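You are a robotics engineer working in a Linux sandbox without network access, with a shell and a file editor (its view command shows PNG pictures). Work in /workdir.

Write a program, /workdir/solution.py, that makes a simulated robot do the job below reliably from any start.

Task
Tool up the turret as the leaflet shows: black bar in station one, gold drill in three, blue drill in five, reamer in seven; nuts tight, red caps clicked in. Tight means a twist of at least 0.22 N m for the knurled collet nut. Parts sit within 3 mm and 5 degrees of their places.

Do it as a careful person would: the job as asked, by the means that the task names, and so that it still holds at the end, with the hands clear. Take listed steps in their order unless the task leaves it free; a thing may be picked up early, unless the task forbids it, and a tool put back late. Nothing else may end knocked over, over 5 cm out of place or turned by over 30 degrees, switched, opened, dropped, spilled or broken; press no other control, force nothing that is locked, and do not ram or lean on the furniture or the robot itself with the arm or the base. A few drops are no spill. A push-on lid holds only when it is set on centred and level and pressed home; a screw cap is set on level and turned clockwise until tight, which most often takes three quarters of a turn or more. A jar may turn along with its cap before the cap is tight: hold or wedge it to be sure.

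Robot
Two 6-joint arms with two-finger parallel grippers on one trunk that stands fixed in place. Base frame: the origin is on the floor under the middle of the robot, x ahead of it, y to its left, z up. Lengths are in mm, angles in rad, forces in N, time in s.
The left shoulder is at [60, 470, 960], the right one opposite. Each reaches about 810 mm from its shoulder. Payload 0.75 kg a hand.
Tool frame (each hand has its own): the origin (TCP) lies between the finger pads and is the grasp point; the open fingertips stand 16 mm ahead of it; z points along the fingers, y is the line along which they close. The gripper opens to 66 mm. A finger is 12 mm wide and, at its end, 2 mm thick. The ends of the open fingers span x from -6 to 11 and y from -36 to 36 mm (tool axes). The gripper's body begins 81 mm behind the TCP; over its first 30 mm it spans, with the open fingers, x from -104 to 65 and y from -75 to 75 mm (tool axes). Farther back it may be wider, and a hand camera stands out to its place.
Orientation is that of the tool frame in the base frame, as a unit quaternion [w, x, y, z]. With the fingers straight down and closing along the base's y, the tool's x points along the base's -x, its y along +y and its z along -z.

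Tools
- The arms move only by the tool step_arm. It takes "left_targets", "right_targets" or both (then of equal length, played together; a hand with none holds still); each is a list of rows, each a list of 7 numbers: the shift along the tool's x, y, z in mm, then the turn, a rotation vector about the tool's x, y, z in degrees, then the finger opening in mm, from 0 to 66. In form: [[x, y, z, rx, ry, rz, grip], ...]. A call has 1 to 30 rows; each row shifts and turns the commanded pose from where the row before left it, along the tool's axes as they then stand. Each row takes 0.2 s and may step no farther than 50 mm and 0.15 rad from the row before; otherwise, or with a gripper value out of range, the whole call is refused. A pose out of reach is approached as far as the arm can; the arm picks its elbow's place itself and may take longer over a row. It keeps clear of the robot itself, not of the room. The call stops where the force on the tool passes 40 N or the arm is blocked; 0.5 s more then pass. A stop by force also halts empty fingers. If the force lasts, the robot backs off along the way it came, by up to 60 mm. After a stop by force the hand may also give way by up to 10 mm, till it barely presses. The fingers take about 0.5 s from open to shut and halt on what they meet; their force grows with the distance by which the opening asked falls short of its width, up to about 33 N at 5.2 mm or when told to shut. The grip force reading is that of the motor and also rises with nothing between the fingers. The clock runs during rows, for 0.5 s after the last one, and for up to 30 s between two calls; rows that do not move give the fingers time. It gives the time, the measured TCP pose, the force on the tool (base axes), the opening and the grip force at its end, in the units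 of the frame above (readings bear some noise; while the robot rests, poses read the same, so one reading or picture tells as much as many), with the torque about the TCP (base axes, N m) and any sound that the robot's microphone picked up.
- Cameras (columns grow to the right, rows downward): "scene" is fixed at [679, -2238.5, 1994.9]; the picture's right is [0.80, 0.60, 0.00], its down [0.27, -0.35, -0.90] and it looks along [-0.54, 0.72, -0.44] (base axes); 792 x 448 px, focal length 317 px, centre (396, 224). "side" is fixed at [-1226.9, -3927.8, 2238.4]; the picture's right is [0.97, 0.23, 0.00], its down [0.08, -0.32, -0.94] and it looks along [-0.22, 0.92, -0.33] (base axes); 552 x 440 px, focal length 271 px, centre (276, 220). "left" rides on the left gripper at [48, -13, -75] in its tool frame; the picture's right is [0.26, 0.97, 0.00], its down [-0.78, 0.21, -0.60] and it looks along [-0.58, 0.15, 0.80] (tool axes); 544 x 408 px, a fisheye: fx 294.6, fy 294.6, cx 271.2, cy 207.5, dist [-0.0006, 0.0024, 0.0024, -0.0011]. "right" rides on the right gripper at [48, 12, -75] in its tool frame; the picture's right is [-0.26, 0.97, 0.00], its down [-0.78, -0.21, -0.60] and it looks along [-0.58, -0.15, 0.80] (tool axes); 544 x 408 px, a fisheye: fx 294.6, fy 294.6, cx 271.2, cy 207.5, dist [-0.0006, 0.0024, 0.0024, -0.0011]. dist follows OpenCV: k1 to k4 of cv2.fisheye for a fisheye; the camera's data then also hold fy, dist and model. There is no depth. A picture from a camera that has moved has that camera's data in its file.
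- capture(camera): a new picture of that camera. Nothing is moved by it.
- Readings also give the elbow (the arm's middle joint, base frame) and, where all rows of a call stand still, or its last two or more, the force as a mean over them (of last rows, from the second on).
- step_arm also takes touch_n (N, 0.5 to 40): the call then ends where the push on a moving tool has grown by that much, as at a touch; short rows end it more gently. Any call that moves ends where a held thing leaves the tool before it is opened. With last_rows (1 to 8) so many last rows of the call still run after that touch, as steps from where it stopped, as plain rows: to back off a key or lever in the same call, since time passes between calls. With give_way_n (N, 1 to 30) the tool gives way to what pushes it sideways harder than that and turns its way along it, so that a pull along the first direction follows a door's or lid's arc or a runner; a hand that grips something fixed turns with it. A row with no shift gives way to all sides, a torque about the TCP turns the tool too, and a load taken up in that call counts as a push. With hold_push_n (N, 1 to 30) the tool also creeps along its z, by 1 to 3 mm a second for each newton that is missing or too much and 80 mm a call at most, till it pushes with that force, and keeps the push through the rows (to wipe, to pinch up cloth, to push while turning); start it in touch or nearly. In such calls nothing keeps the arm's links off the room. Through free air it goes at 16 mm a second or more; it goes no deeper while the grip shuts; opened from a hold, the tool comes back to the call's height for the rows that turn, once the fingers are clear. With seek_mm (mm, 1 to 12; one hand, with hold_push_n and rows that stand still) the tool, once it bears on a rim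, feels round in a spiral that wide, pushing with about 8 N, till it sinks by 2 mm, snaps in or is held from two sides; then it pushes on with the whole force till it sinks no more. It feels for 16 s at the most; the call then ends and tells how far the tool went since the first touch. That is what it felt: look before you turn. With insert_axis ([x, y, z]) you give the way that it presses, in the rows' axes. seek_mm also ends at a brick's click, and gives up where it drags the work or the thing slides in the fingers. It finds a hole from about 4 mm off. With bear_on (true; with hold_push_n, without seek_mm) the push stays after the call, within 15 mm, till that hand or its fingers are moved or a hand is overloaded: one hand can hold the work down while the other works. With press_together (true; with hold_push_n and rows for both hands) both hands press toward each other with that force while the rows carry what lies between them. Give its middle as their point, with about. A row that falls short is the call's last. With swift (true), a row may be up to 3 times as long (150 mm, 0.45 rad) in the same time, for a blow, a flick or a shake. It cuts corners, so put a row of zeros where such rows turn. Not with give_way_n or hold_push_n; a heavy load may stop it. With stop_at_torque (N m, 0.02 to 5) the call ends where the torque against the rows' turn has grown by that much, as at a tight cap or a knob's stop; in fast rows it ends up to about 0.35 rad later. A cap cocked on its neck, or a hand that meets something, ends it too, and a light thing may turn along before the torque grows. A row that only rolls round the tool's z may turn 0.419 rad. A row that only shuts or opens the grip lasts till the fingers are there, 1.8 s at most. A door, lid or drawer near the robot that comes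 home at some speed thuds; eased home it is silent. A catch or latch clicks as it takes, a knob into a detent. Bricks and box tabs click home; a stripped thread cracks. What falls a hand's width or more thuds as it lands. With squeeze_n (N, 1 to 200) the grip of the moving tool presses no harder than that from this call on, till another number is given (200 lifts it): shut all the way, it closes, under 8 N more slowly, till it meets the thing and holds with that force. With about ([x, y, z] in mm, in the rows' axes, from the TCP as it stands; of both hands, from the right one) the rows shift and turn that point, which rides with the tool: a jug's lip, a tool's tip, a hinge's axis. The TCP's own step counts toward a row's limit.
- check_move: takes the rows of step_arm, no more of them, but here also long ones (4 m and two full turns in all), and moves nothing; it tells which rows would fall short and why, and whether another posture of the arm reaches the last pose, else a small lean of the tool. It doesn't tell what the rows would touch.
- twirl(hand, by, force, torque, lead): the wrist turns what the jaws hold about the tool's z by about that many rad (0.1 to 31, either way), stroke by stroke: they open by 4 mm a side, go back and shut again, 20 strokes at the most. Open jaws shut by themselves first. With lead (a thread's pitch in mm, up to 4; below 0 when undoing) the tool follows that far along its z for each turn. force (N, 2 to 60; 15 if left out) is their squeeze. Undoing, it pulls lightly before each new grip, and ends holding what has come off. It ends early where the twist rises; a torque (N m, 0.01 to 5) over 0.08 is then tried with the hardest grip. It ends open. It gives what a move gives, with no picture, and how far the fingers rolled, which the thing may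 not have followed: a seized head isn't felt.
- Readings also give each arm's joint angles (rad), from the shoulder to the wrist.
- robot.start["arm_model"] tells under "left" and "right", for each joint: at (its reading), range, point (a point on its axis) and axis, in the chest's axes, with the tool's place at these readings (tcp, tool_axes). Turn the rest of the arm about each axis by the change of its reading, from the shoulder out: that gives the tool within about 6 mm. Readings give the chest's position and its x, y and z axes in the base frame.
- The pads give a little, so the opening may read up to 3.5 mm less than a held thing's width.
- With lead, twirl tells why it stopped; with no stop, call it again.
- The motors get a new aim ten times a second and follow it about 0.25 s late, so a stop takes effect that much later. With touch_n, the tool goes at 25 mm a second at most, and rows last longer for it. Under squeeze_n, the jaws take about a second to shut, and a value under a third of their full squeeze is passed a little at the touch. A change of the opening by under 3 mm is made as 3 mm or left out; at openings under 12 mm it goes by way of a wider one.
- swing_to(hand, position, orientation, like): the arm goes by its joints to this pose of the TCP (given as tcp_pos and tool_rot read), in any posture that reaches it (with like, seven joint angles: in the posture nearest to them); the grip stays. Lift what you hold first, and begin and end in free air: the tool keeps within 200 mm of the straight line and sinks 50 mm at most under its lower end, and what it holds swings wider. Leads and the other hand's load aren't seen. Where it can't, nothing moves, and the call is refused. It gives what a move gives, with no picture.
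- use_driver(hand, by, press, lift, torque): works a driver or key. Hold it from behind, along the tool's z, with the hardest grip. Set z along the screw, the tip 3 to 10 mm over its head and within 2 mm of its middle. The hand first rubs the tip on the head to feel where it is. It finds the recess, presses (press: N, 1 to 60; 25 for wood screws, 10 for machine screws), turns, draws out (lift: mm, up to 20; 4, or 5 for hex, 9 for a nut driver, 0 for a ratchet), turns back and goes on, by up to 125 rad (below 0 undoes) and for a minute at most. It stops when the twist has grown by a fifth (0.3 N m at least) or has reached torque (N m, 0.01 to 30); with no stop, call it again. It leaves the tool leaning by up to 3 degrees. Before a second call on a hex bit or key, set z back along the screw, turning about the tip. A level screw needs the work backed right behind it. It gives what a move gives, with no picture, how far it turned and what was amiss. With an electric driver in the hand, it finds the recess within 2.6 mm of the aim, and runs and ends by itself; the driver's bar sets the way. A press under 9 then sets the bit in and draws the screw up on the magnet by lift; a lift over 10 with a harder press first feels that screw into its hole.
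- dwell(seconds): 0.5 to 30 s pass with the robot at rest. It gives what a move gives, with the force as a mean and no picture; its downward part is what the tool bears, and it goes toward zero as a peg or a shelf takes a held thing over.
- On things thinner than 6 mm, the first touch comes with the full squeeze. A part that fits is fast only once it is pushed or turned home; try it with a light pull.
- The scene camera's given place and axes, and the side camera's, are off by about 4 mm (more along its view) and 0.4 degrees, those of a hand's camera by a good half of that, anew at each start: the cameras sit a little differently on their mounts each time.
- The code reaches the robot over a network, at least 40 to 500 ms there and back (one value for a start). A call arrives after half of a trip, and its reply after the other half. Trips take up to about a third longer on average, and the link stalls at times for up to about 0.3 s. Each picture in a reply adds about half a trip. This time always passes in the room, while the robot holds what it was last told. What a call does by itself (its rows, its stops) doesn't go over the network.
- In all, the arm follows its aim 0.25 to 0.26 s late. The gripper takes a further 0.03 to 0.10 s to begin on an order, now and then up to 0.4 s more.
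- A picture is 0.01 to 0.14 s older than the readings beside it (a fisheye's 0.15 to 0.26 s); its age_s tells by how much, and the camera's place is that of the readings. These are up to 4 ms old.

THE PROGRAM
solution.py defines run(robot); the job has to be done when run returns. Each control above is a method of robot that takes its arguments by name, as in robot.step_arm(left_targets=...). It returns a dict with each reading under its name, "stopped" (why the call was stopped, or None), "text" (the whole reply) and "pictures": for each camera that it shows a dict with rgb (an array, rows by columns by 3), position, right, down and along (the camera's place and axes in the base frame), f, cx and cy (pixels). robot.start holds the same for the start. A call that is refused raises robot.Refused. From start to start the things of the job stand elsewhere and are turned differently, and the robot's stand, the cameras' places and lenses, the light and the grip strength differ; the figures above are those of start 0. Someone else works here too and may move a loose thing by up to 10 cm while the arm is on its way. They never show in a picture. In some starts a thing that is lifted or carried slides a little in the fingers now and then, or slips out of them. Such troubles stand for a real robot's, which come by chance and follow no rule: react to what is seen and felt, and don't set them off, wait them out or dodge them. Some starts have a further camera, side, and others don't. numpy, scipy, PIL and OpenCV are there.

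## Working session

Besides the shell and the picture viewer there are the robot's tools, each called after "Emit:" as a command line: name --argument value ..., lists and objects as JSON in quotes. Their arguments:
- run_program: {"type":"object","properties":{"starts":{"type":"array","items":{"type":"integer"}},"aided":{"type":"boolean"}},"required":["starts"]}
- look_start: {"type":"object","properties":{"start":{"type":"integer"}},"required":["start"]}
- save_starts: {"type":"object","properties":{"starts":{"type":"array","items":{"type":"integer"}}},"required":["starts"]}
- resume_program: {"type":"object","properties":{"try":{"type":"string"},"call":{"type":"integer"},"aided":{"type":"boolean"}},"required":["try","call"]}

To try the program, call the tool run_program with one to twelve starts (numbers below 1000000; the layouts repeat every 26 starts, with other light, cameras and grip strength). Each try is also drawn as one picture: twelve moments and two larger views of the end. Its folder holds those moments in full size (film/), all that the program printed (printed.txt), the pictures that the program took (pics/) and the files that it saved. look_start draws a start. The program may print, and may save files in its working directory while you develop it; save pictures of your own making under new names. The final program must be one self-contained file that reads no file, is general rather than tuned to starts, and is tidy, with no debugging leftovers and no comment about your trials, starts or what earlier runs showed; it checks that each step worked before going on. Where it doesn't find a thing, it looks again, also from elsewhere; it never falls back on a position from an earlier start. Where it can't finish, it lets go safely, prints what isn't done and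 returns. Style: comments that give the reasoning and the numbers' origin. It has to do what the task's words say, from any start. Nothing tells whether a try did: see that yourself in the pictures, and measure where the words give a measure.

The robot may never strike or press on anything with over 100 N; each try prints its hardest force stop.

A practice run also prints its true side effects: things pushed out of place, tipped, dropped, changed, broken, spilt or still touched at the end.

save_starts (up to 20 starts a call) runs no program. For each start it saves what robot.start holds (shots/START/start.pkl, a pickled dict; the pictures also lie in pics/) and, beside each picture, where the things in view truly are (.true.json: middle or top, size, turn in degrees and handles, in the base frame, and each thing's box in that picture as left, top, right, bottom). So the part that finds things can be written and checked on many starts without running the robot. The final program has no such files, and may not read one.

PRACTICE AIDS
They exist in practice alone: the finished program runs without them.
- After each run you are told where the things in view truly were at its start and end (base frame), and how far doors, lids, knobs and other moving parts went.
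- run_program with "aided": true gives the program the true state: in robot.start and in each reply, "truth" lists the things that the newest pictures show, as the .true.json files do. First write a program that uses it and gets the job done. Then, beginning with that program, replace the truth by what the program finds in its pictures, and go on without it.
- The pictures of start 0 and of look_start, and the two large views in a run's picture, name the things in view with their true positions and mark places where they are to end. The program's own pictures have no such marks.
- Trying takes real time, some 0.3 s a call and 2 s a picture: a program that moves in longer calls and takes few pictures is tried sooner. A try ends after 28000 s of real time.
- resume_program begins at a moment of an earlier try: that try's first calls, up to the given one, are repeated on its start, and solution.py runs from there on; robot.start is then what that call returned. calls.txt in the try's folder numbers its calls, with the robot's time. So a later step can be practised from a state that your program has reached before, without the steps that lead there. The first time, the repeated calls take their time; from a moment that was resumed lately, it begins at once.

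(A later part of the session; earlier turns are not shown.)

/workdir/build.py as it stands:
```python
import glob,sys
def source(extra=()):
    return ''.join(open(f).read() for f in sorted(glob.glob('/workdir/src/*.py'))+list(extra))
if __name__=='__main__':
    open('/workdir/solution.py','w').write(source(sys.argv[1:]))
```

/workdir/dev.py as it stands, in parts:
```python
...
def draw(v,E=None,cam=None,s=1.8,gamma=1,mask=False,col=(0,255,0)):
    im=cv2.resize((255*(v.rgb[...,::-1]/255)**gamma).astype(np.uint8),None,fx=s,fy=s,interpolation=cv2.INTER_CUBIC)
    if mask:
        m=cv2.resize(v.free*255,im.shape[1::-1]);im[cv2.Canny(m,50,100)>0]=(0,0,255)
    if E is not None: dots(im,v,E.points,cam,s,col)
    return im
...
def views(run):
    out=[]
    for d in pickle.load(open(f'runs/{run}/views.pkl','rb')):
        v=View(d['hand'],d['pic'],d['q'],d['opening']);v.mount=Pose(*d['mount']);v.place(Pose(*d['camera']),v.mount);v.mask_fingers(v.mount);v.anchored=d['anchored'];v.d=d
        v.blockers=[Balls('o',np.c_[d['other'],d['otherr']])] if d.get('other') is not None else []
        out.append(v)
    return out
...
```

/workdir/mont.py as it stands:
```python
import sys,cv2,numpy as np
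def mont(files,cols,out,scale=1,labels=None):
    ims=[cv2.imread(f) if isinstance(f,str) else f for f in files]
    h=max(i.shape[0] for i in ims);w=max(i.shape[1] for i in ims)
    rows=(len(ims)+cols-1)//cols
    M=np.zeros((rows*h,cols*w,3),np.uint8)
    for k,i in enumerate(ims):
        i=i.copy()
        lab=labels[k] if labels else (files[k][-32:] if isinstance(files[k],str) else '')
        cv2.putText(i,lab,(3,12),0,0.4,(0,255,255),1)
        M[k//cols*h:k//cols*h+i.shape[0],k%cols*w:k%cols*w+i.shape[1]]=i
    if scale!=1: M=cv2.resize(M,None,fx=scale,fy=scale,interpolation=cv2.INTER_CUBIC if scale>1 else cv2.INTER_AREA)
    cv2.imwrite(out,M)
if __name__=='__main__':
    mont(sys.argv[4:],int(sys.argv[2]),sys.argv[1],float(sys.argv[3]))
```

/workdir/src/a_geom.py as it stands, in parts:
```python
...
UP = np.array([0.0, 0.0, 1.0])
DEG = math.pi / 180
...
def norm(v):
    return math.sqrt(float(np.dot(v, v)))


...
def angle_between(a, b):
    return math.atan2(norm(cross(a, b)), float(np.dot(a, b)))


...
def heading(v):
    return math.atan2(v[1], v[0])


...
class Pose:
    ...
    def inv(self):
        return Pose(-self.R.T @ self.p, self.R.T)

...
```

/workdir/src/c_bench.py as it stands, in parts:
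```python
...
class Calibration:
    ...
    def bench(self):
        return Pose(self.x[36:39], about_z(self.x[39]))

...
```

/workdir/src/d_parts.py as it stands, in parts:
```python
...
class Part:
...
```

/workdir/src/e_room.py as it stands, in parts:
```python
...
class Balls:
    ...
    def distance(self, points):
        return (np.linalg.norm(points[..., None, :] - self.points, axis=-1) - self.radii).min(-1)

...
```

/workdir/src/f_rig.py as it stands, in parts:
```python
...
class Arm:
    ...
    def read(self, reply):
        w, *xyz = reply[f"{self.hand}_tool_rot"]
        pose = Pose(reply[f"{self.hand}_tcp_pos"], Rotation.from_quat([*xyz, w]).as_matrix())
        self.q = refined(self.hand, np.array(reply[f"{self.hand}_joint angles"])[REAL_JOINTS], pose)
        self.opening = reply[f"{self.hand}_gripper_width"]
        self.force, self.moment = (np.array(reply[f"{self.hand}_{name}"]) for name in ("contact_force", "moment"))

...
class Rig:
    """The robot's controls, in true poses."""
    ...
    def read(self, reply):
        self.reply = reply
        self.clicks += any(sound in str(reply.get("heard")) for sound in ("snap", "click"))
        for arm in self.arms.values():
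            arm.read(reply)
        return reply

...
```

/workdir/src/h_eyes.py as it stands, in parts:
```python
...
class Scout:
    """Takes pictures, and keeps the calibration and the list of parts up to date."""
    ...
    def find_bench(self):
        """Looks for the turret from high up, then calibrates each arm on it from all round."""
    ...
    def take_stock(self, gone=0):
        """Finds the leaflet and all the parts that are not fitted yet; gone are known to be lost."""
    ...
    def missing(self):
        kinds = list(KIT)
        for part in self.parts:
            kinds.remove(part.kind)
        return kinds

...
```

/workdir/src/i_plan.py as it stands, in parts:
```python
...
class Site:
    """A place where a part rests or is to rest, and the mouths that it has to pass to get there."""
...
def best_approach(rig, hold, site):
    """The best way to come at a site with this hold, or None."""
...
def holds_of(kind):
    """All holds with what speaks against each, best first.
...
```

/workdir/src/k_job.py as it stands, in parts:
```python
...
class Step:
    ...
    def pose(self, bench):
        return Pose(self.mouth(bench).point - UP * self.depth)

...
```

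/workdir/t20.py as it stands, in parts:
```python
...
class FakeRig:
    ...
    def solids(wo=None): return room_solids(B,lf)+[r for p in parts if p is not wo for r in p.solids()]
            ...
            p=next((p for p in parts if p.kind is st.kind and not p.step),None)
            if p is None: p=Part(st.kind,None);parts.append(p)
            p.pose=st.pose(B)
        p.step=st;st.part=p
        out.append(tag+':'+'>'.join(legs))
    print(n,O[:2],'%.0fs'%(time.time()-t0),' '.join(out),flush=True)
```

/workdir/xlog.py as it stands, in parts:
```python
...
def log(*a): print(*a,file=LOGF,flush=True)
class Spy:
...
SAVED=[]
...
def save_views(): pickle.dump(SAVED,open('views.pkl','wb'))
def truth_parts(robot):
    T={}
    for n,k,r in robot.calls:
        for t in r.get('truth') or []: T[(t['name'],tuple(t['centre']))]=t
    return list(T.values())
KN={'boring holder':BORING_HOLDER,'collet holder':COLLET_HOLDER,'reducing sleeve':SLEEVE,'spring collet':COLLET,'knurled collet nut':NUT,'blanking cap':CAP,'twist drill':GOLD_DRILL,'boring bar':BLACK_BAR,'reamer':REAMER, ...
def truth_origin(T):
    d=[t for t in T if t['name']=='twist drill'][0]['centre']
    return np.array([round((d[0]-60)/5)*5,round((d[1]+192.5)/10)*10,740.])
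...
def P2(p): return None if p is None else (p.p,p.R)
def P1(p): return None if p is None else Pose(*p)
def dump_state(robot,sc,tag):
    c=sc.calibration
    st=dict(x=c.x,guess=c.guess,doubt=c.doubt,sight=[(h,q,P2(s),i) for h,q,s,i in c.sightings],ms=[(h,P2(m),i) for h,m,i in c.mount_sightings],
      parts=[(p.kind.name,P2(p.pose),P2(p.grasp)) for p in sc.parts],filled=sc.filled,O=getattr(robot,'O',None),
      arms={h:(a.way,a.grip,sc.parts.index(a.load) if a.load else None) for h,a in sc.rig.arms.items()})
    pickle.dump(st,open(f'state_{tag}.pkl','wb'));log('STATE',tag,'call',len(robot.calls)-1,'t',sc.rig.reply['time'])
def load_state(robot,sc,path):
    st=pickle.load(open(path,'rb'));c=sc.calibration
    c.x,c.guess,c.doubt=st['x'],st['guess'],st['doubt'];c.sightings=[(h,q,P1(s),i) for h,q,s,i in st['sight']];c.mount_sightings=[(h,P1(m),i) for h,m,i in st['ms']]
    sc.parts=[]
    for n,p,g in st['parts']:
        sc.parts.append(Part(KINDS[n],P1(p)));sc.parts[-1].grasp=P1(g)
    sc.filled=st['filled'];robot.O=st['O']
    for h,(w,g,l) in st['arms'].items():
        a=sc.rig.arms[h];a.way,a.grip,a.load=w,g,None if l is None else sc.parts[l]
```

```bash
cd /workdir && python3 - <<'E'
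s=open('t20.py').read()
s=s.replace("""            if p is None: p=Part(st.kind,None);parts.append(p)
""","""            if p is None: p=Part(st.kind,None);parts.append(p)
            else:
                for nm,site in (('src',Site(p.kind,p.pose,solids(p))),('dst',st.site(B,solids(p)))):
                    print('   ',tag,nm,site.pose.p,site.pose.p-O,'lift',site.lift,['%s%d/%.0f'%(h.hand[0],round(h.lean/DEG),a.cost) for c,h in holds_of(p.kind) for a in [best_approach(rig,h,site)] if a])
                    print('       near',[(s.name,round(float(s.distance(site.pose.p+UP*20)))) for s in site.solids if s.distance(site.pose.p+UP*20)<70], 'leaflet',lf.p,heading(lf.R[:,0])/DEG)
""")
open('t20.py','w').write(s)
E
(python3 t20.py 2 3 4 5 6 7 9 11 12 13 14 15 > /tmp/a.txt 2>&1 &) ; timeout 550 python3 t20.py 8 10 16 17 18 19 20 21 23 25 > /tmp/b.txt; sleep 20; cat /tmp/a.txt /tmp/b.txt | sed -E 's/ [a-z]{4}[0-9]:([lr][1-5]0\/[0-7]|absent)//g'
```

```text
    coln3 src [496.   7. 740.] [  1. 137.   0.] lift 82.0 []
       near [('turret', 21), ('turret base', 38), ('holder rack', 28), ('table', 20), ('collet holder', 45), ('collet holder', 52)] leaflet [230.   0.   0.] 0.0
    coln3 dst [ 495. -213.  838.] [  0. -83.  98.] lift 112.0 ['r30/0', 'r20/0', 'r40/1', 'r10/0', 'r50/1', 'r60/1', 'r70/1', 'r80/1', 'r90/3', 'r0/0', 'r-10/0', 'r-20/0', 'r-30/0', 'r-40/1', 'r-50/1', 'r-60/1', 'r-70/1', 'r-80/2']
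       near [('turret', 56), ('collet holder', 56), ('collet holder', 39), ('collet holder', 17), ('spring collet', 14), ('spring collet', 6), ('spring collet', 4), ('gold drill', -6), ('red cap', 66), ('red cap', 65), ('red cap', 66), ('red cap', 65)] leaflet [230.   0.   0.] 0.0
2 [ 495. -130.] 3s>r20/1 coln3:NONE
    borh5 src [440. 299. 740.] [-105.  279.    0.] lift 22.0 ['l30/0', 'l20/0', 'l40/0', 'l10/0', 'l50/0', 'l60/1', 'l70/1', 'l80/1', 'l0/0', 'l-10/0', 'l-20/0', 'l-30/0', 'l-40/0', 'l-50/0', 'l-60/1', 'l-70/2', 'l-80/10']
       near [('holder rack', 60), ('table', 20)] leaflet [230.   0.   0.] 0.0
    borh5 dst [628.   20.  765.5] [83.  -0.  25.5] lift 62.0 []
       near [('turret', -16), ('turret base', 36), ('hub', 53), ('table', 46), ('red cap', 54), ('red cap', 51), ('red cap', 56), ('red cap', 54), ('red cap', 51), ('red cap', 56)] leaflet [230.   0.   0.] 0.0
    blud5 src [ 605.  -337.5  745. ] [  60.  -357.5    5. ] lift 52.0 ['r30/0', 'r20/0', 'r40/1', 'r10/0', 'r50/1', 'r60/1', 'r30/0', 'r70/1', 'r20/0', 'r40/1', 'r80/2', 'r10/0', 'r50/1', 'r60/1', 'r70/1', 'r80/1', 'r30/0', 'r90/3', 'r20/0', 'r40/1', 'r0/0', 'r10/0', 'r50/1', 'r-10/0', 'r60/1', 'r-20/0', 'r30/0', 'r70/1', 'r-30/0', 'r20/0', 'r40/1', 'r0/0', 'r80/2', 'r-40/1', 'r10/0', 'r50/1', 'r-10/0', 'r-50/1', 'r60/1', 'r-20/0', 'r-60/1', 'r70/1', 'r-30/0', 'r80/1', 'r-40/1', 'r90/3', 'r-50/1', 'r0/0', 'r-60/1', 'r-10/0', 'r-70/1', 'r-20/0', 'r-30/0', 'r0/0', 'r-40/1', 'r-10/0', 'r-50/1', 'r-20/0', 'r-60/1', 'r-30/0', 'r-40/1', 'r-50/1', 'r-60/1', 'r-70/1']
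       near [('tool rack', -8), ('table', 25)] leaflet [230.   0.   0.] 0.0
    blud5 dst [628.   20.  806.5] [83.  -0.  66.5] lift 62.0 ['l50/2', 'l50/2', 'l-50/7', 'l-40/16', 'l-50/7']
       near [('turret', 24), ('hub', 55), ('boring holder', 24), ('boring holder', -9), ('reducing sleeve', -9), ('reducing sleeve', 9), ('red cap', 59), ('red cap', 50), ('red cap', 50), ('red cap', 59), ('red cap', 50), ('red cap', 50)] leaflet [230.   0.   0.] 0.0
3 [545.  20.] 8s>l30/1 rear7:r60/8 borh5:NONE>l40/88 blud5:NONE
4 [445. -80.] 3s colh3:l60/7 coln3:l60/6>r30/0
5 [495.  20.] 4s>l30/0>r30/0
6 [445.  20.] 2s>l20/1 colh7:l60/3
    sprc3 src [ 632. -104.  740.] [ 137. -174.    0.] lift 22.0 []
       near [('tool rack', 49), ('table', 20)] leaflet [230.   0.   0.] 0.0
    sprc3 dst [495. -13. 816.] [  0. -83.  76.] lift 47.0 ['l30/0', 'r30/0', 'l20/4', 'r20/1', 'l40/0', 'r40/1', 'l50/1', 'r50/1', 'l60/1', 'r60/1', 'l70/1', 'r70/1', 'l80/2', 'r80/2', 'r90/3', 'l-20/3', 'r-20/1', 'l-30/0', 'r-30/0', 'l-40/1', 'r-40/1', 'l-50/1', 'r-50/1', 'l-60/1', 'r-60/1', 'l-70/2', 'r-70/1', 'l-80/3', 'r-80/2']
       near [('turret', 34), ('hub', 59), ('collet holder', 34), ('collet holder', 17), ('collet holder', -5), ('red cap', 64), ('red cap', 53), ('red cap', 53), ('red cap', 64), ('red cap', 53), ('red cap', 53)] leaflet [230.   0.   0.] 0.0
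    reds1 src [647.  17. 740.] [152. -53.   0.] lift 22.0 []
       near [('turret', 36), ('turret base', 53), ('table', 20)] leaflet [230.   0.   0.] 0.0
    reds1 dst [412.   70.  806.5] [-83.    0.   66.5] lift 52.0 ['l30/0', 'r30/0', 'l20/0', 'r20/2', 'l40/1', 'r40/1', 'l10/0', 'l50/1', 'r50/1', 'l60/1', 'r60/1', 'l70/1', 'r70/1', 'l80/1', 'r80/2', 'l90/2', 'r90/2', 'l0/0', 'l-10/0', 'l-20/0', 'r-20/2', 'l-30/0', 'r-30/0', 'l-40/1', 'r-40/1', 'l-50/1', 'r-50/1', 'l-60/1', 'r-60/1', 'l-70/1', 'r-70/1', 'l-80/1', 'r-80/2']
       near [('turret', 24), ('hub', 55), ('boring holder', 24), ('boring holder', -9), ('red cap', 59), ('red cap', 50), ('red cap', 50), ('red cap', 59), ('red cap', 50), ('red cap', 50)] leaflet [230.   0.   0.] 0.0
    blud5 src [ 555. -287.  745.] [  60. -357.    5.] lift 52.0 ['r30/0', 'r20/0', 'r40/1', 'r10/0', 'r50/1', 'r60/1', 'r30/0', 'r70/1', 'r20/0', 'r40/1', 'r80/1', 'r10/0', 'r50/1', 'r60/1', 'r70/1', 'r80/1', 'r30/0', 'r90/2', 'r20/0', 'r40/1', 'r0/0', 'r10/0', 'r50/1', 'r-10/0', 'r60/1', 'r-20/0', 'r30/0', 'r70/1', 'r-30/0', 'r20/0', 'r40/1', 'r0/0', 'r80/1', 'r-40/1', 'r10/0', 'r50/1', 'r-10/0', 'r-50/1', 'r60/1', 'r-20/0', 'r-60/1', 'r70/1', 'r-30/0', 'r80/1', 'r-40/1', 'r90/2', 'r-50/1', 'r0/0', 'r-60/1', 'r-10/0', 'r-70/1', 'r-20/0', 'r-30/0', 'r0/0', 'r-40/1', 'r-10/0', 'r-50/1', 'r-20/0', 'r-60/1', 'r-30/0', 'r-40/1', 'r-50/1', 'r-60/1', 'r-70/1']
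       near [('tool rack', -8), ('table', 25)] leaflet [230.   0.   0.] 0.0
    blud5 dst [578.   70.  806.5] [83.  -0.  66.5] lift 62.0 ['l30/0', 'l40/1', 'l60/5', 'l30/1', 'l40/0', 'l50/1', 'l60/6', 'l70/5', 'l30/0', 'l40/0', 'l60/5', 'l-20/7', 'l30/0', 'l-30/0', 'l40/0', 'l-40/1', 'l50/1', 'l60/5', 'l-60/5', 'l70/5', 'l-30/1', 'l-40/0', 'l-50/7', 'l-60/5', 'l-70/5', 'l-20/6', 'l-30/0', 'l-40/1', 'l-60/5', 'l-30/1', 'l-40/0', 'l-50/7', 'l-60/5', 'l-70/5']
       near [('turret', 24), ('hub', 55), ('reducing sleeve', -9), ('reducing sleeve', 9), ('boring holder', 24), ('boring holder', -9), ('red cap', 59), ('red cap', 50), ('red cap', 50), ('red cap', 59), ('red cap', 50), ('red cap', 50)] leaflet [230.   0.   0.] 0.0
7 [495.  70.] 6s sprc3:NONE rear7:r60/8 reds1:NONE blud5:NONE
    reds1 src [660. -38. 740.] [165. -58.   0.] lift 22.0 []
       near [('turret', 49), ('turret base', 66), ('leaflet', 66), ('leaflet base', 67), ('table', 20)] leaflet [230.   0.   0.] 0.0
    reds1 dst [412.   20.  806.5] [-83.    0.   66.5] lift 52.0 ['l30/0', 'r30/0', 'l20/0', 'r20/0', 'l40/1', 'r40/1', 'l10/0', 'r10/2', 'l50/1', 'r50/1', 'l60/1', 'r60/1', 'l70/1', 'r70/1', 'l80/1', 'r80/1', 'l90/2', 'r90/2', 'l0/2', 'l-10/0', 'r-10/1', 'l-20/0', 'r-20/0', 'l-30/0', 'r-30/0', 'l-40/1', 'r-40/1', 'l-50/1', 'r-50/1', 'l-60/1', 'r-60/1', 'l-70/1', 'r-70/1', 'l-80/1', 'r-80/1']
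       near [('turret', 24), ('hub', 55), ('boring holder', 24), ('boring holder', -9), ('red cap', 59), ('red cap', 50), ('red cap', 50), ('red cap', 59), ('red cap', 50), ('red cap', 50)] leaflet [230.   0.   0.] 0.0
9 [495.  20.] 3s>l30/0>r30/00 reds1:NONE
11 [445.  20.] 2s redc4:r40/8
12 [495. -80.] 2s>r30/1
    colh3 src [607.61 136.9  749.09] [112.61 116.9    9.09] lift 47.0 []
       near [('turret', 46), ('turret base', 25), ('holder rack', 48), ('table', 29)] leaflet [230.   0.   0.] 0.0
    colh3 dst [495.  -63.  765.5] [  0.  -83.   25.5] lift 62.0 ['l30/4', 'r30/0', 'r20/0', 'l40/1', 'r40/1', 'r10/1', 'l50/1', 'r50/1', 'l60/1', 'r60/1', 'l30/3', 'r30/0', 'l70/4', 'r70/2', 'r20/0', 'l40/1', 'r40/1', 'r80/3', 'r10/1', 'l50/1', 'r50/1', 'r90/13', 'l60/2', 'r60/1', 'r70/3', 'r-10/1', 'r-20/0', 'l-30/4', 'r-30/0', 'l-40/0', 'r-40/1', 'r-10/0', 'l-50/1', 'r-50/1', 'r-20/0', 'l-60/2', 'r-60/1', 'l-30/4', 'r-30/0', 'l-70/11', 'r-70/1', 'l-40/1', 'r-40/1', 'l-50/1', 'r-50/1', 'l-60/3', 'r-60/1']
       near [('turret', -16), ('turret base', 36), ('hub', 53), ('table', 46), ('red cap', 54), ('red cap', 51), ('red cap', 56), ('red cap', 54), ('red cap', 51), ('red cap', 56)] leaflet [230.   0.   0.] 0.0
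13 [495.  20.] 4s colh3:NONE>l40/2
14 [495. -80.] 4s>r30/1>r20/1>r30/0
15 [445. 120.] 8s rear7:r70/11>l-30/25
    reds1 src [621.  94. 740.] [176. -26.   0.] lift 22.0 []
       near [('turret', 60), ('leaflet', 56), ('leaflet base', 56), ('table', 20)] leaflet [230.   0.   0.] 0.0
    reds1 dst [362.  120.  806.5] [-83.    0.   66.5] lift 52.0 ['l30/0', 'r30/0', 'l20/0', 'l40/0', 'r40/0', 'l10/0', 'l50/1', 'r50/1', 'l60/1', 'r60/1', 'l70/1', 'r70/1', 'l80/1', 'r80/2', 'l90/1', 'r90/2', 'l0/0', 'l-10/0', 'l-20/0', 'l-30/0', 'r-30/0', 'l-40/0', 'r-40/0', 'l-50/1', 'r-50/1', 'l-60/1', 'r-60/1', 'l-70/1', 'r-70/1', 'l-80/1', 'r-80/2']
       near [('turret', 24), ('hub', 55), ('boring holder', 24), ('boring holder', -9), ('red cap', 59), ('red cap', 50), ('red cap', 50), ('red cap', 59), ('red cap', 50), ('red cap', 50)] leaflet [230.   0.   0.] 0.0
8 [445. 120.] 9s rear7:r70/11>l30/0 reds1:NONE>l-30/25
    reds1 src [637.  52. 740.] [142.  32.   0.] lift 22.0 []
       near [('turret', 26), ('turret base', 43), ('table', 20), ('boring holder', 58), ('boring holder', 61)] leaflet [230.   0.   0.] 0.0
    reds1 dst [412.   20.  806.5] [-83.    0.   66.5] lift 52.0 ['l30/0', 'r30/0', 'l20/0', 'r20/0', 'l40/1', 'r40/1', 'l10/0', 'r10/2', 'l50/1', 'r50/1', 'l60/1', 'r60/1', 'l70/1', 'r70/1', 'l80/1', 'r80/1', 'l90/2', 'r90/2', 'l0/2', 'l-10/0', 'r-10/1', 'l-20/0', 'r-20/0', 'l-30/0', 'r-30/0', 'l-40/1', 'r-40/1', 'l-50/1', 'r-50/1', 'l-60/1', 'r-60/1', 'l-70/1', 'r-70/1', 'l-80/1', 'r-80/1']
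       near [('turret', 24), ('hub', 55), ('boring holder', 24), ('boring holder', -9), ('red cap', 59), ('red cap', 50), ('red cap', 50), ('red cap', 59), ('red cap', 50), ('red cap', 50)] leaflet [230.   0.   0.] 0.0
10 [495.  20.] 3s borh1:l80/71 reds1:NONE
16 [445. -30.] 1s
17 [495. -80.] 2s colh3:r50/8>r30/0
18 [495.  20.] 3s>l30/0
    coln3 src [732. 215. 740.] [237. 245.   0.] lift 22.0 []
       near [('leaflet', 35), ('leaflet base', 38), ('table', 20), ('boring holder', 61)] leaflet [230.   0.   0.] 0.0
    coln3 dst [ 495. -113.  838.] [  0. -83.  98.] lift 112.0 ['r30/0', 'r20/0', 'r40/1', 'r10/0', 'l50/3', 'r50/1', 'l60/3', 'r60/1', 'l70/3', 'r70/1', 'l80/5', 'r80/1', 'r90/3', 'r0/5', 'r-10/0', 'r-20/0', 'r-30/0', 'r-40/1', 'l-50/3', 'r-50/1', 'l-60/3', 'r-60/1', 'r-70/1', 'r-80/2']
       near [('turret', 56), ('spring collet', 14), ('spring collet', 6), ('spring collet', 4), ('collet holder', 56), ('collet holder', 39), ('collet holder', 17), ('gold drill', -6), ('red cap', 66), ('red cap', 65), ('red cap', 66), ('red cap', 65)] leaflet [230.   0.   0.] 0.0
19 [495. -30.] 4s coln3:NONE>r30/2
20 [495. -30.] 2s
21 [445.  20.] 2s
23 [495. -30.] 4s>r30/2
25 [495. -30.] 2s sprc7:r40/8
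```

```bash
cd /workdir && python3 - <<'E'
s=open('xlog.py').read()
s=s.replace("filled=sc.filled,","leaflet=P2(sc.leaflet),wood=sc.wood,").replace("sc.filled=st['filled'];","sc.leaflet=P1(st['leaflet']);sc.wood=st['wood'];")
open('xlog.py','w').write(s)
E
cat > ex13.py <<'E'
def run(robot):
    robot=Spy(robot);rig=Rig(robot);sc=Scout(rig);cal=rig.calibration
    try:
        sc.find_bench();log(len(SAVED),rig.reply['time'],sc.bench.p)
        sc.take_stock();log(len(SAVED),rig.reply['time'],'missing',[k.name for k in sc.missing()])
        T=truth_parts(robot);robot.O=O=truth_origin(T);dump_state(robot,sc,'survey')
        pickle.dump(T,open('truth.pkl','wb'))
        out=[]
        for p in sc.parts:
            m=sc.bench.inv()(p.middle)+O
            t=min((t for t in T if KN.get(t['name']) is p.kind),key=lambda t:norm(t['centre']-m))
            e=norm(t['centre']-m);tl=angle_between(p.pose.R[:,2],UP)/DEG
            if e>1.8 or abs(tl-t['tilt'])>2 or tl>2: out.append('%s e%.1f t%d/%d'%(p.kind.name,e,tl,t['tilt']))
        t=[t for t in T if t['name']=='leaflet'][0]
        log('leaflet',sc.leaflet.p,(sc.leaflet([96.5,0,0])+O-t['centre'])[:2],heading(sc.leaflet.R[:,0])/DEG-90-t['yaw'],out)
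    finally:
        if sc.missing(): save_views()
E
python3 build.py xlog.py ex13.py; df -h /workdir | tail -1
```

```text
/dev/vda        252G  2.3G   79G   3% /
```

Emit:
run_program --starts '[0,3,7,8,10,13,19,22]' --aided true

```text
start 0: the program ran to its end; ended at 117 s after 59 calls; force stops 0; side effects: none; picture: runs/022_start0/film.png
truly, at the start (base frame, mm): boring holder middle [600.0, 212.0, 775.0], turned -49.0 degrees; reducing sleeve middle [688.0, -347.0, 759.0], turned 176.0 degrees; boring holder middle [310.0, 165.0, 775.0], turned 46.0 degrees; reducing sleeve middle [286.0, -203.0, 759.0], turned -85.0 degrees; collet holder middle [322.0, 278.0, 778.0], turned 54.0 degrees; spring collet middle [284.0, -406.0, 759.0], turned -131.0 degrees; collet holder middle [572.0, 109.0, 785.0], turned 149.0 degrees; spring collet middle [279.0, -319.0, 759.0], turned -157.0 degrees; twist drill middle [505.0, -272.0, 801.0], turned -90.0 degrees; boring bar middle [505.0, -327.0, 794.0], turned -90.0 degrees; reamer middle [505.0, -382.0, 796.0], turned -90.0 degrees; short spot drill middle [505.0, -437.0, 785.0], turned -90.0 degrees; knurled collet nut middle [279.0, -115.0, 753.0], turned 59.0 degrees; knurled collet nut middle [276.0, -12.0, 753.0], turned 45.0 degrees; blanking cap middle [590.0, -180.0, 754.0], turned -126.0 degrees; blanking cap middle [572.0, -239.0, 754.0], turned 8.0 degrees
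truly, at the end (base frame, mm): boring holder middle [600.0, 212.0, 775.0], turned -49.0 degrees; reducing sleeve middle [688.0, -347.0, 759.0], turned 176.0 degrees; boring holder middle [310.0, 165.0, 775.0], turned 46.0 degrees; collet holder middle [322.0, 278.0, 778.0], turned 54.0 degrees; collet holder middle [572.0, 109.0, 785.0], turned 149.0 degrees; twist drill middle [505.0, -272.0, 801.0], turned -90.0 degrees; boring bar middle [505.0, -327.0, 794.0], turned -90.0 degrees; reamer middle [505.0, -382.0, 796.0], turned -90.0 degrees; short spot drill middle [505.0, -437.0, 785.0], turned -90.0 degrees; knurled collet nut middle [279.0, -115.0, 753.0], turned 59.0 degrees; knurled collet nut middle [276.0, -12.0, 753.0], turned 45.0 degrees; blanking cap middle [590.0, -180.0, 754.0], turned -126.0 degrees; blanking cap middle [553.0, -493.0, 754.0], turned -125.0 degrees; blanking cap middle [572.0, -239.0, 754.0], turned 8.0 degrees; blanking cap middle [336.0, -212.0, 754.0], turned -11.0 degrees; leaflet middle [736.0, -67.0, 873.0], turned -91.0 degrees

start 3: the program ran to its end; ended at 85 s after 57 calls; force stops 0; side effects: none; picture: runs/022_start3/film.png
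truly, at the start (base frame, mm): boring holder middle [440.0, 299.0, 775.0], turned 180.0 degrees; reducing sleeve middle [735.0, -190.0, 759.0], turned -180.0 degrees; boring holder middle [378.0, 109.0, 775.0], turned 173.0 degrees; reducing sleeve middle [482.0, -414.0, 759.0], turned -146.0 degrees; collet holder middle [363.0, 344.0, 778.0], turned -130.0 degrees; spring collet middle [755.0, -350.0, 759.0], turned 109.0 degrees; collet holder middle [660.0, 129.0, 778.0], turned -146.0 degrees; spring collet middle [628.0, -424.0, 759.0], turned -170.0 degrees; twist drill middle [605.0, -173.0, 801.0], turned -90.0 degrees; boring bar middle [605.0, -227.0, 794.0], turned -90.0 degrees; reamer middle [605.0, -282.0, 796.0], turned -90.0 degrees; knurled collet nut middle [564.0, 439.0, 753.0], turned 29.0 degrees; knurled collet nut middle [453.0, 175.0, 753.0], turned 19.0 degrees; blanking cap middle [392.0, -34.0, 754.0], turned -164.0 degrees; blanking cap middle [383.0, -262.0, 754.0], turned -64.0 degrees; blanking cap middle [387.0, -170.0, 754.0], turned -80.0 degrees
truly, at the end (base frame, mm): reducing sleeve middle [735.0, -190.0, 759.0], turned -180.0 degrees; boring holder middle [378.0, 109.0, 775.0], turned 173.0 degrees; spring collet middle [755.0, -350.0, 759.0], turned 109.0 degrees; collet holder middle [660.0, 129.0, 778.0], turned -146.0 degrees; twist drill middle [605.0, -173.0, 801.0], turned -90.0 degrees; boring bar middle [605.0, -227.0, 794.0], turned -90.0 degrees; reamer middle [605.0, -282.0, 796.0], turned -90.0 degrees; short spot drill middle [605.0, -338.0, 785.0], turned -90.0 degrees; knurled collet nut middle [564.0, 439.0, 753.0], turned 29.0 degrees; knurled collet nut middle [453.0, 175.0, 753.0], turned 19.0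 degrees; leaflet middle [839.0, 100.0, 873.0], turned -80.0 degrees

start 7: the program crashed; ended at 24 s after 11 calls; force stops 0; side effects: none; picture: runs/022_start7/film.png
truly, at the start (base frame, mm): boring holder middle [342.0, 84.0, 775.0], turned 162.0 degrees; reducing sleeve middle [302.0, -143.0, 759.0], turned -104.0 degrees; boring holder middle [692.0, 343.0, 775.0], turned 180.0 degrees; reducing sleeve middle [647.0, 17.0, 759.0], turned -7.0 degrees; collet holder middle [346.0, 359.0, 778.0], turned -98.0 degrees; spring collet middle [632.0, -104.0, 759.0], turned -152.0 degrees; collet holder middle [608.0, 209.0, 778.0], turned 82.0 degrees; spring collet middle [300.0, -50.0, 759.0], turned -80.0 degrees; twist drill middle [555.0, -122.0, 801.0], turned -90.0 degrees; boring bar middle [555.0, -177.0, 794.0], turned -90.0 degrees; reamer middle [555.0, -232.0, 796.0], turned -90.0 degrees; short spot drill middle [555.0, -287.0, 785.0], turned -90.0 degrees; knurled collet nut middle [388.0, 423.0, 753.0], turned -4.0 degrees; knurled collet nut middle [341.0, 191.0, 753.0], turned 173.0 degrees; blanking cap middle [628.0, -226.0, 754.0], turned 75.0 degrees; blanking cap middle [357.0, 7.0, 754.0], turned 108.0 degrees
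truly, at the end (base frame, mm): boring holder middle [342.0, 84.0, 775.0], turned 162.0 degrees; reducing sleeve middle [302.0, -143.0, 759.0], turned -104.0 degrees; boring holder middle [692.0, 343.0, 775.0], turned 180.0 degrees; reducing sleeve middle [647.0, 17.0, 759.0], turned -7.0 degrees; collet holder middle [346.0, 359.0, 778.0], turned -98.0 degrees; spring collet middle [632.0, -104.0, 759.0], turned -152.0 degrees; collet holder middle [608.0, 209.0, 778.0], turned 82.0 degrees; spring collet middle [300.0, -50.0, 759.0], turned -80.0 degrees; twist drill middle [555.0, -122.0, 801.0], turned -90.0 degrees; boring bar middle [555.0, -177.0, 794.0], turned -90.0 degrees; reamer middle [555.0, -232.0, 796.0], turned -90.0 degrees; short spot drill middle [555.0, -287.0, 785.0], turned -90.0 degrees; knurled collet nut middle [388.0, 423.0, 753.0], turned -4.0 degrees; knurled collet nut middle [341.0, 191.0, 753.0], turned 173.0 degrees; blanking cap middle [628.0, -226.0, 754.0], turned 75.0 degrees; blanking cap middle [357.0, 7.0, 754.0], turned 108.0 degrees
Traceback (most recent call last):
  File "solution.py", line 1896, in run
    sc.find_bench();log(len(SAVED),rig.reply['time'],sc.bench.p)
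    ~~~~~~~~~~~~~^^
  File "solution.py", line 1492, in find_bench
    raise Trouble("the turret was not found")
<run_path>.Trouble: the turret was not found

start 8: the program ran to its end; ended at 90 s after 59 calls; force stops 0; side effects: none; picture: runs/022_start8/film.png
truly, at the start (base frame, mm): boring holder middle [617.0, 421.0, 775.0], turned -55.0 degrees; reducing sleeve middle [426.0, -24.0, 759.0], turned -73.0 degrees; boring holder middle [586.0, 157.0, 775.0], turned 95.0 degrees; reducing sleeve middle [621.0, 94.0, 759.0], turned -108.0 degrees; collet holder middle [410.0, 468.0, 778.0], turned 118.0 degrees; spring collet middle [602.0, -269.0, 759.0], turned -115.0 degrees; collet holder middle [313.0, 297.0, 778.0], turned 130.0 degrees; spring collet middle [272.0, -212.0, 759.0], turned -70.0 degrees; twist drill middle [505.0, -72.0, 801.0], turned -90.0 degrees; boring bar middle [505.0, -127.0, 794.0], turned -90.0 degrees; reamer middle [505.0, -182.0, 796.0], turned -90.0 degrees; knurled collet nut middle [511.0, 499.0, 753.0], turned -34.0 degrees; knurled collet nut middle [299.0, 380.0, 753.0], turned -53.0 degrees; blanking cap middle [297.0, 93.0, 754.0], turned 161.0 degrees; blanking cap middle [273.0, -9.0, 754.0], turned 179.0 degrees; blanking cap middle [339.0, -339.0, 754.0], turned 149.0 degrees
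truly, at the end (base frame, mm): boring holder middle [617.0, 421.0, 775.0], turned -55.0 degrees; reducing sleeve middle [426.0, -24.0, 759.0], turned -73.0 degrees; boring holder middle [586.0, 157.0, 775.0], turned 95.0 degrees; reducing sleeve middle [621.0, 94.0, 759.0], turned -108.0 degrees; collet holder middle [410.0, 468.0, 778.0], turned 118.0 degrees; spring collet middle [602.0, -269.0, 759.0], turned -115.0 degrees; collet holder middle [313.0, 297.0, 778.0], turned 130.0 degrees; twist drill middle [505.0, -72.0, 801.0], turned -90.0 degrees; boring bar middle [505.0, -127.0, 794.0], turned -90.0 degrees; reamer middle [505.0, -182.0, 796.0], turned -90.0 degrees; short spot drill middle [505.0, -237.0, 785.0], turned -90.0 degrees; knurled collet nut middle [511.0, 499.0, 753.0], turned -34.0 degrees; knurled collet nut middle [299.0, 380.0, 753.0], turned -53.0 degrees; leaflet middle [774.0, 102.0, 873.0], turned -86.0 degrees

start 10: the program ran to its end; ended at 91 s after 57 calls; force stops 0; side effects: none; picture: runs/022_start10/film.png
truly, at the start (base frame, mm): boring holder middle [478.0, 537.0, 763.0], turned -145.0 degrees; reducing sleeve middle [637.0, 52.0, 759.0], turned -59.0 degrees; boring holder middle [642.0, 184.0, 775.0], turned 87.0 degrees; reducing sleeve middle [744.0, -325.0, 759.0], turned -24.0 degrees; collet holder middle [723.0, 287.0, 778.0], turned -113.0 degrees; spring collet middle [454.0, -115.0, 759.0], turned 116.0 degrees; collet holder middle [539.0, 409.0, 778.0], turned -95.0 degrees; twist drill middle [555.0, -172.0, 801.0], turned -90.0 degrees; knurled collet nut middle [388.0, 299.0, 753.0], turned 67.0 degrees; knurled collet nut middle [725.0, 362.0, 753.0], turned -148.0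 degrees; blanking cap middle [348.0, -96.0, 754.0], turned 77.0 degrees; blanking cap middle [406.0, -441.0, 754.0], turned 137.0 degrees
truly, at the end (base frame, mm): boring holder middle [478.0, 537.0, 763.0], turned -145.0 degrees; reducing sleeve middle [637.0, 52.0, 759.0], turned -59.0 degrees; boring holder middle [642.0, 184.0, 775.0], turned 87.0 degrees; reducing sleeve middle [744.0, -325.0, 759.0], turned -24.0 degrees; collet holder middle [723.0, 287.0, 778.0], turned -113.0 degrees; spring collet middle [454.0, -115.0, 759.0], turned 116.0 degrees; collet holder middle [539.0, 409.0, 778.0], turned -95.0 degrees; spring collet middle [654.0, -159.0, 759.0], turned 58.0 degrees; twist drill middle [555.0, -172.0, 801.0], turned -90.0 degrees; boring bar middle [555.0, -227.0, 794.0], turned -90.0 degrees; reamer middle [555.0, -282.0, 796.0], turned -90.0 degrees; short spot drill middle [555.0, -337.0, 785.0], turned -90.0 degrees; knurled collet nut middle [388.0, 299.0, 753.0], turned 67.0 degrees; knurled collet nut middle [725.0, 362.0, 753.0], turned -148.0 degrees; blanking cap middle [619.0, -251.0, 754.0], turned 4.0 degrees; leaflet middle [806.0, -19.0, 873.0], turned -88.0 degrees

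start 13: the program crashed; ended at 89 s after 57 calls; force stops 0; side effects: none; picture: runs/022_start13/film.png
truly, at the start (base frame, mm): boring holder middle [376.0, 106.0, 775.0], turned -15.0 degrees; reducing sleeve middle [705.0, -305.0, 759.0], turned -172.0 degrees; boring holder middle [398.0, 401.0, 775.0], turned -7.0 degrees; reducing sleeve middle [603.0, -152.0, 759.0], turned -61.0 degrees; collet holder middle [640.0, 273.0, 778.0], turned -92.0 degrees; spring collet middle [511.0, -217.0, 759.0], turned 90.0 degrees; collet holder middle [576.0, 153.0, 762.0], turned -117.0 degrees; spring collet middle [319.0, -296.0, 759.0], turned -150.0 degrees; twist drill middle [555.0, -173.0, 801.0], turned -90.0 degrees; boring bar middle [555.0, -227.0, 794.0], turned -90.0 degrees; reamer middle [555.0, -282.0, 796.0], turned -90.0 degrees; short spot drill middle [555.0, -338.0, 785.0], turned -90.0 degrees; knurled collet nut middle [362.0, 204.0, 753.0], turned -164.0 degrees; knurled collet nut middle [384.0, 293.0, 753.0], turned 88.0 degrees; blanking cap middle [342.0, -87.0, 754.0], turned 77.0 degrees; blanking cap middle [328.0, -240.0, 754.0], turned 91.0 degrees
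truly, at the end (base frame, mm): boring holder middle [376.0, 106.0, 775.0], turned -15.0 degrees; reducing sleeve middle [705.0, -305.0, 759.0], turned -172.0 degrees; boring holder middle [398.0, 401.0, 775.0], turned -7.0 degrees; reducing sleeve middle [603.0, -152.0, 759.0], turned -61.0 degrees; collet holder middle [640.0, 273.0, 778.0], turned -92.0 degrees; spring collet middle [511.0, -217.0, 759.0], turned 90.0 degrees; collet holder middle [576.0, 153.0, 762.0], turned -117.0 degrees; spring collet middle [319.0, -296.0, 759.0], turned -150.0 degrees; twist drill middle [555.0, -173.0, 801.0], turned -90.0 degrees; boring bar middle [555.0, -227.0, 794.0], turned -90.0 degrees; reamer middle [555.0, -282.0, 796.0], turned -90.0 degrees; short spot drill middle [555.0, -338.0, 785.0], turned -90.0 degrees; knurled collet nut middle [362.0, 204.0, 753.0], turned -164.0 degrees; knurled collet nut middle [384.0, 293.0, 753.0], turned 88.0 degrees; blanking cap middle [342.0, -87.0, 754.0], turned 77.0 degrees; blanking cap middle [328.0, -240.0, 754.0], turned 91.0 degrees
Traceback (most recent call last):
  File "solution.py", line 1906, in run
    t=[t for t in T if t['name']=='leaflet'][0]
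      ~~~~~~~~~~~~~~~~~~~~~~~~~~~~~~~~~~~~~~^^^
IndexError: list index out of range

start 19: the program ran to its end; ended at 88 s after 57 calls; force stops 0; side effects: none; picture: runs/022_start19/film.png
truly, at the start (base frame, mm): boring holder middle [651.0, 228.0, 775.0], turned 82.0 degrees; reducing sleeve middle [344.0, 59.0, 759.0], turned -10.0 degrees; boring holder middle [564.0, 364.0, 775.0], turned 95.0 degrees; reducing sleeve middle [594.0, -463.0, 759.0], turned -122.0 degrees; collet holder middle [386.0, 347.0, 778.0], turned -13.0 degrees; spring collet middle [592.0, -166.0, 759.0], turned -123.0 degrees; collet holder middle [364.0, 246.0, 778.0], turned -26.0 degrees; spring collet middle [348.0, -191.0, 759.0], turned 178.0 degrees; twist drill middle [555.0, -222.0, 801.0], turned -90.0 degrees; boring bar middle [555.0, -277.0, 794.0], turned -90.0 degrees; reamer middle [555.0, -332.0, 796.0], turned -90.0 degrees; knurled collet nut middle [325.0, 169.0, 753.0], turned 170.0 degrees; knurled collet nut middle [732.0, 215.0, 753.0], turned -146.0 degrees; blanking cap middle [313.0, -300.0, 754.0], turned 47.0 degrees; blanking cap middle [333.0, -104.0, 754.0], turned -25.0 degrees; blanking cap middle [353.0, -11.0, 754.0], turned -95.0 degrees
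truly, at the end (base frame, mm): boring holder middle [651.0, 228.0, 775.0], turned 82.0 degrees; boring holder middle [564.0, 364.0, 775.0], turned 95.0 degrees; reducing sleeve middle [594.0, -463.0, 759.0], turned -122.0 degrees; collet holder middle [386.0, 347.0, 778.0], turned -13.0 degrees; spring collet middle [592.0, -166.0, 759.0], turned -123.0 degrees; collet holder middle [364.0, 246.0, 778.0], turned -26.0 degrees; twist drill middle [555.0, -222.0, 801.0], turned -90.0 degrees; boring bar middle [555.0, -277.0, 794.0], turned -90.0 degrees; reamer middle [555.0, -332.0, 796.0], turned -90.0 degrees; short spot drill middle [555.0, -387.0, 785.0], turned -90.0 degrees; knurled collet nut middle [325.0, 169.0, 753.0], turned 170.0 degrees; knurled collet nut middle [732.0, 215.0, 753.0], turned -146.0 degrees; blanking cap middle [386.0, -158.0, 754.0], turned 24.0 degrees; leaflet middle [744.0, -96.0, 873.0], turned -86.0 degrees

start 22: the program ran to its end; ended at 82 s after 57 calls; force stops 0; side effects: none; picture: runs/022_start22/film.png
truly, at the start (base frame, mm): boring holder middle [469.0, 421.0, 775.0], turned -70.0 degrees; reducing sleeve middle [414.0, 131.0, 759.0], turned -83.0 degrees; boring holder middle [396.0, 343.0, 775.0], turned -14.0 degrees; reducing sleeve middle [457.0, -494.0, 759.0], turned -36.0 degrees; collet holder middle [331.0, 98.0, 778.0], turned 36.0 degrees; spring collet middle [308.0, -389.0, 759.0], turned 100.0 degrees; collet holder middle [630.0, 52.0, 778.0], turned -32.0 degrees; spring collet middle [344.0, -146.0, 759.0], turned 116.0 degrees; twist drill middle [555.0, -223.0, 801.0], turned -90.0 degrees; boring bar middle [555.0, -277.0, 794.0], turned -90.0 degrees; short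 spot drill middle [555.0, -388.0, 785.0], turned -90.0 degrees; knurled collet nut middle [348.0, 176.0, 753.0], turned 168.0 degrees; knurled collet nut middle [641.0, 128.0, 753.0], turned 40.0 degrees; blanking cap middle [507.0, -176.0, 754.0], turned -61.0 degrees; blanking cap middle [320.0, -509.0, 754.0], turned -128.0 degrees; blanking cap middle [598.0, -448.0, 754.0], turned 50.0 degrees
truly, at the end (base frame, mm): boring holder middle [469.0, 421.0, 775.0], turned -70.0 degrees; reducing sleeve middle [414.0, 131.0, 759.0], turned -83.0 degrees; reducing sleeve middle [457.0, -494.0, 759.0], turned -36.0 degrees; collet holder middle [630.0, 52.0, 778.0], turned -32.0 degrees; twist drill middle [555.0, -223.0, 801.0], turned -90.0 degrees; boring bar middle [555.0, -277.0, 794.0], turned -90.0 degrees; reamer middle [555.0, -332.0, 796.0], turned -90.0 degrees; short spot drill middle [555.0, -388.0, 785.0], turned -90.0 degrees; knurled collet nut middle [641.0, 128.0, 753.0], turned 40.0 degrees; blanking cap middle [507.0, -176.0, 754.0], turned -61.0 degrees; blanking cap middle [598.0, -448.0, 754.0], turned 50.0 degrees; blanking cap middle [521.0, -462.0, 754.0], turned 22.0 degrees; leaflet middle [808.0, 60.0, 873.0], turned -86.0 degrees
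```

```bash
cd /workdir && for r in runs/022_*; do echo $r; cat $r/log.txt; done; cat runs/022_start7/calls.txt; python3 -c "
from dev import *
V=views('022_start7')
print([(v.hand,v.anchored) for v in V])
cv2.imwrite('v/a.png',np.vstack([np.hstack([draw(v,s=1,mask=True) for v in V[i:i+2]]) for i in range(0,len(V)//2*2,2)]))
"
```

```text
runs/022_start0
9 56.8 [444.46 -81.79 740.34]
27 116.2 missing []
STATE survey call 59 t 116.2
leaflet [196.  15.   0.] [1.5 2. ] 1.0 ['spring collet e645.2 t0/0', 'collet holder e0.3 t4/3']
runs/022_start10
8 43.3 [489.27  21.24 738.54]
26 90.7 missing []
STATE survey call 57 t 90.7
leaflet [217. -45.   0.] [ 2.37 -0.95] 1.0 ['boring holder e1.5 t87/90']
runs/022_start13
8 43.5 [491.92  22.85 739.28]
26 88.7 missing []
STATE survey call 57 t 88.7
runs/022_start19
8 42.5 [496.45 -30.36 739.5 ]
26 87.8 missing []
STATE survey call 57 t 87.8
leaflet [151. -75.   0.] [-1.63 -3.95] -1.0 ['red cap e0.5 t176/180']
runs/022_start22
8 41.0 [490.17 -28.22 740.25]
26 82.1 missing []
STATE survey call 57 t 82.1
leaflet [220.  80.   0.] [ 3.2  -2.43] 0.5 ['spring collet e2.1 t0/0', 'boring holder e1.0 t178/180']
runs/022_start3
8 41.4 [543.94  16.01 738.76]
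26 84.3 missing []
STATE survey call 57 t 84.3
leaflet [199.  60.   0.] [-0.12 -2.41] 0.5 []
runs/022_start7
runs/022_start8
9 48.3 [441.33 124.05 741.19]
27 89.5 missing []
STATE survey call 59 t 89.5
leaflet [235. -25.   0.] [ 2.37 -1.95] -1.0 ['spring collet e3.8 t2/0']
1 2.4 s step_arm
2 5.8 s step_arm
3 9.7 s step_arm
4 9.8 s capture
5 12.8 s step_arm
6 12.9 s capture
7 17.0 s step_arm
8 17.1 s capture
9 19.5 s step_arm
10 19.6 s capture
11 23.7 s step_arm
[('left', True), ('left', True), ('left', True), ('left', True)]
```

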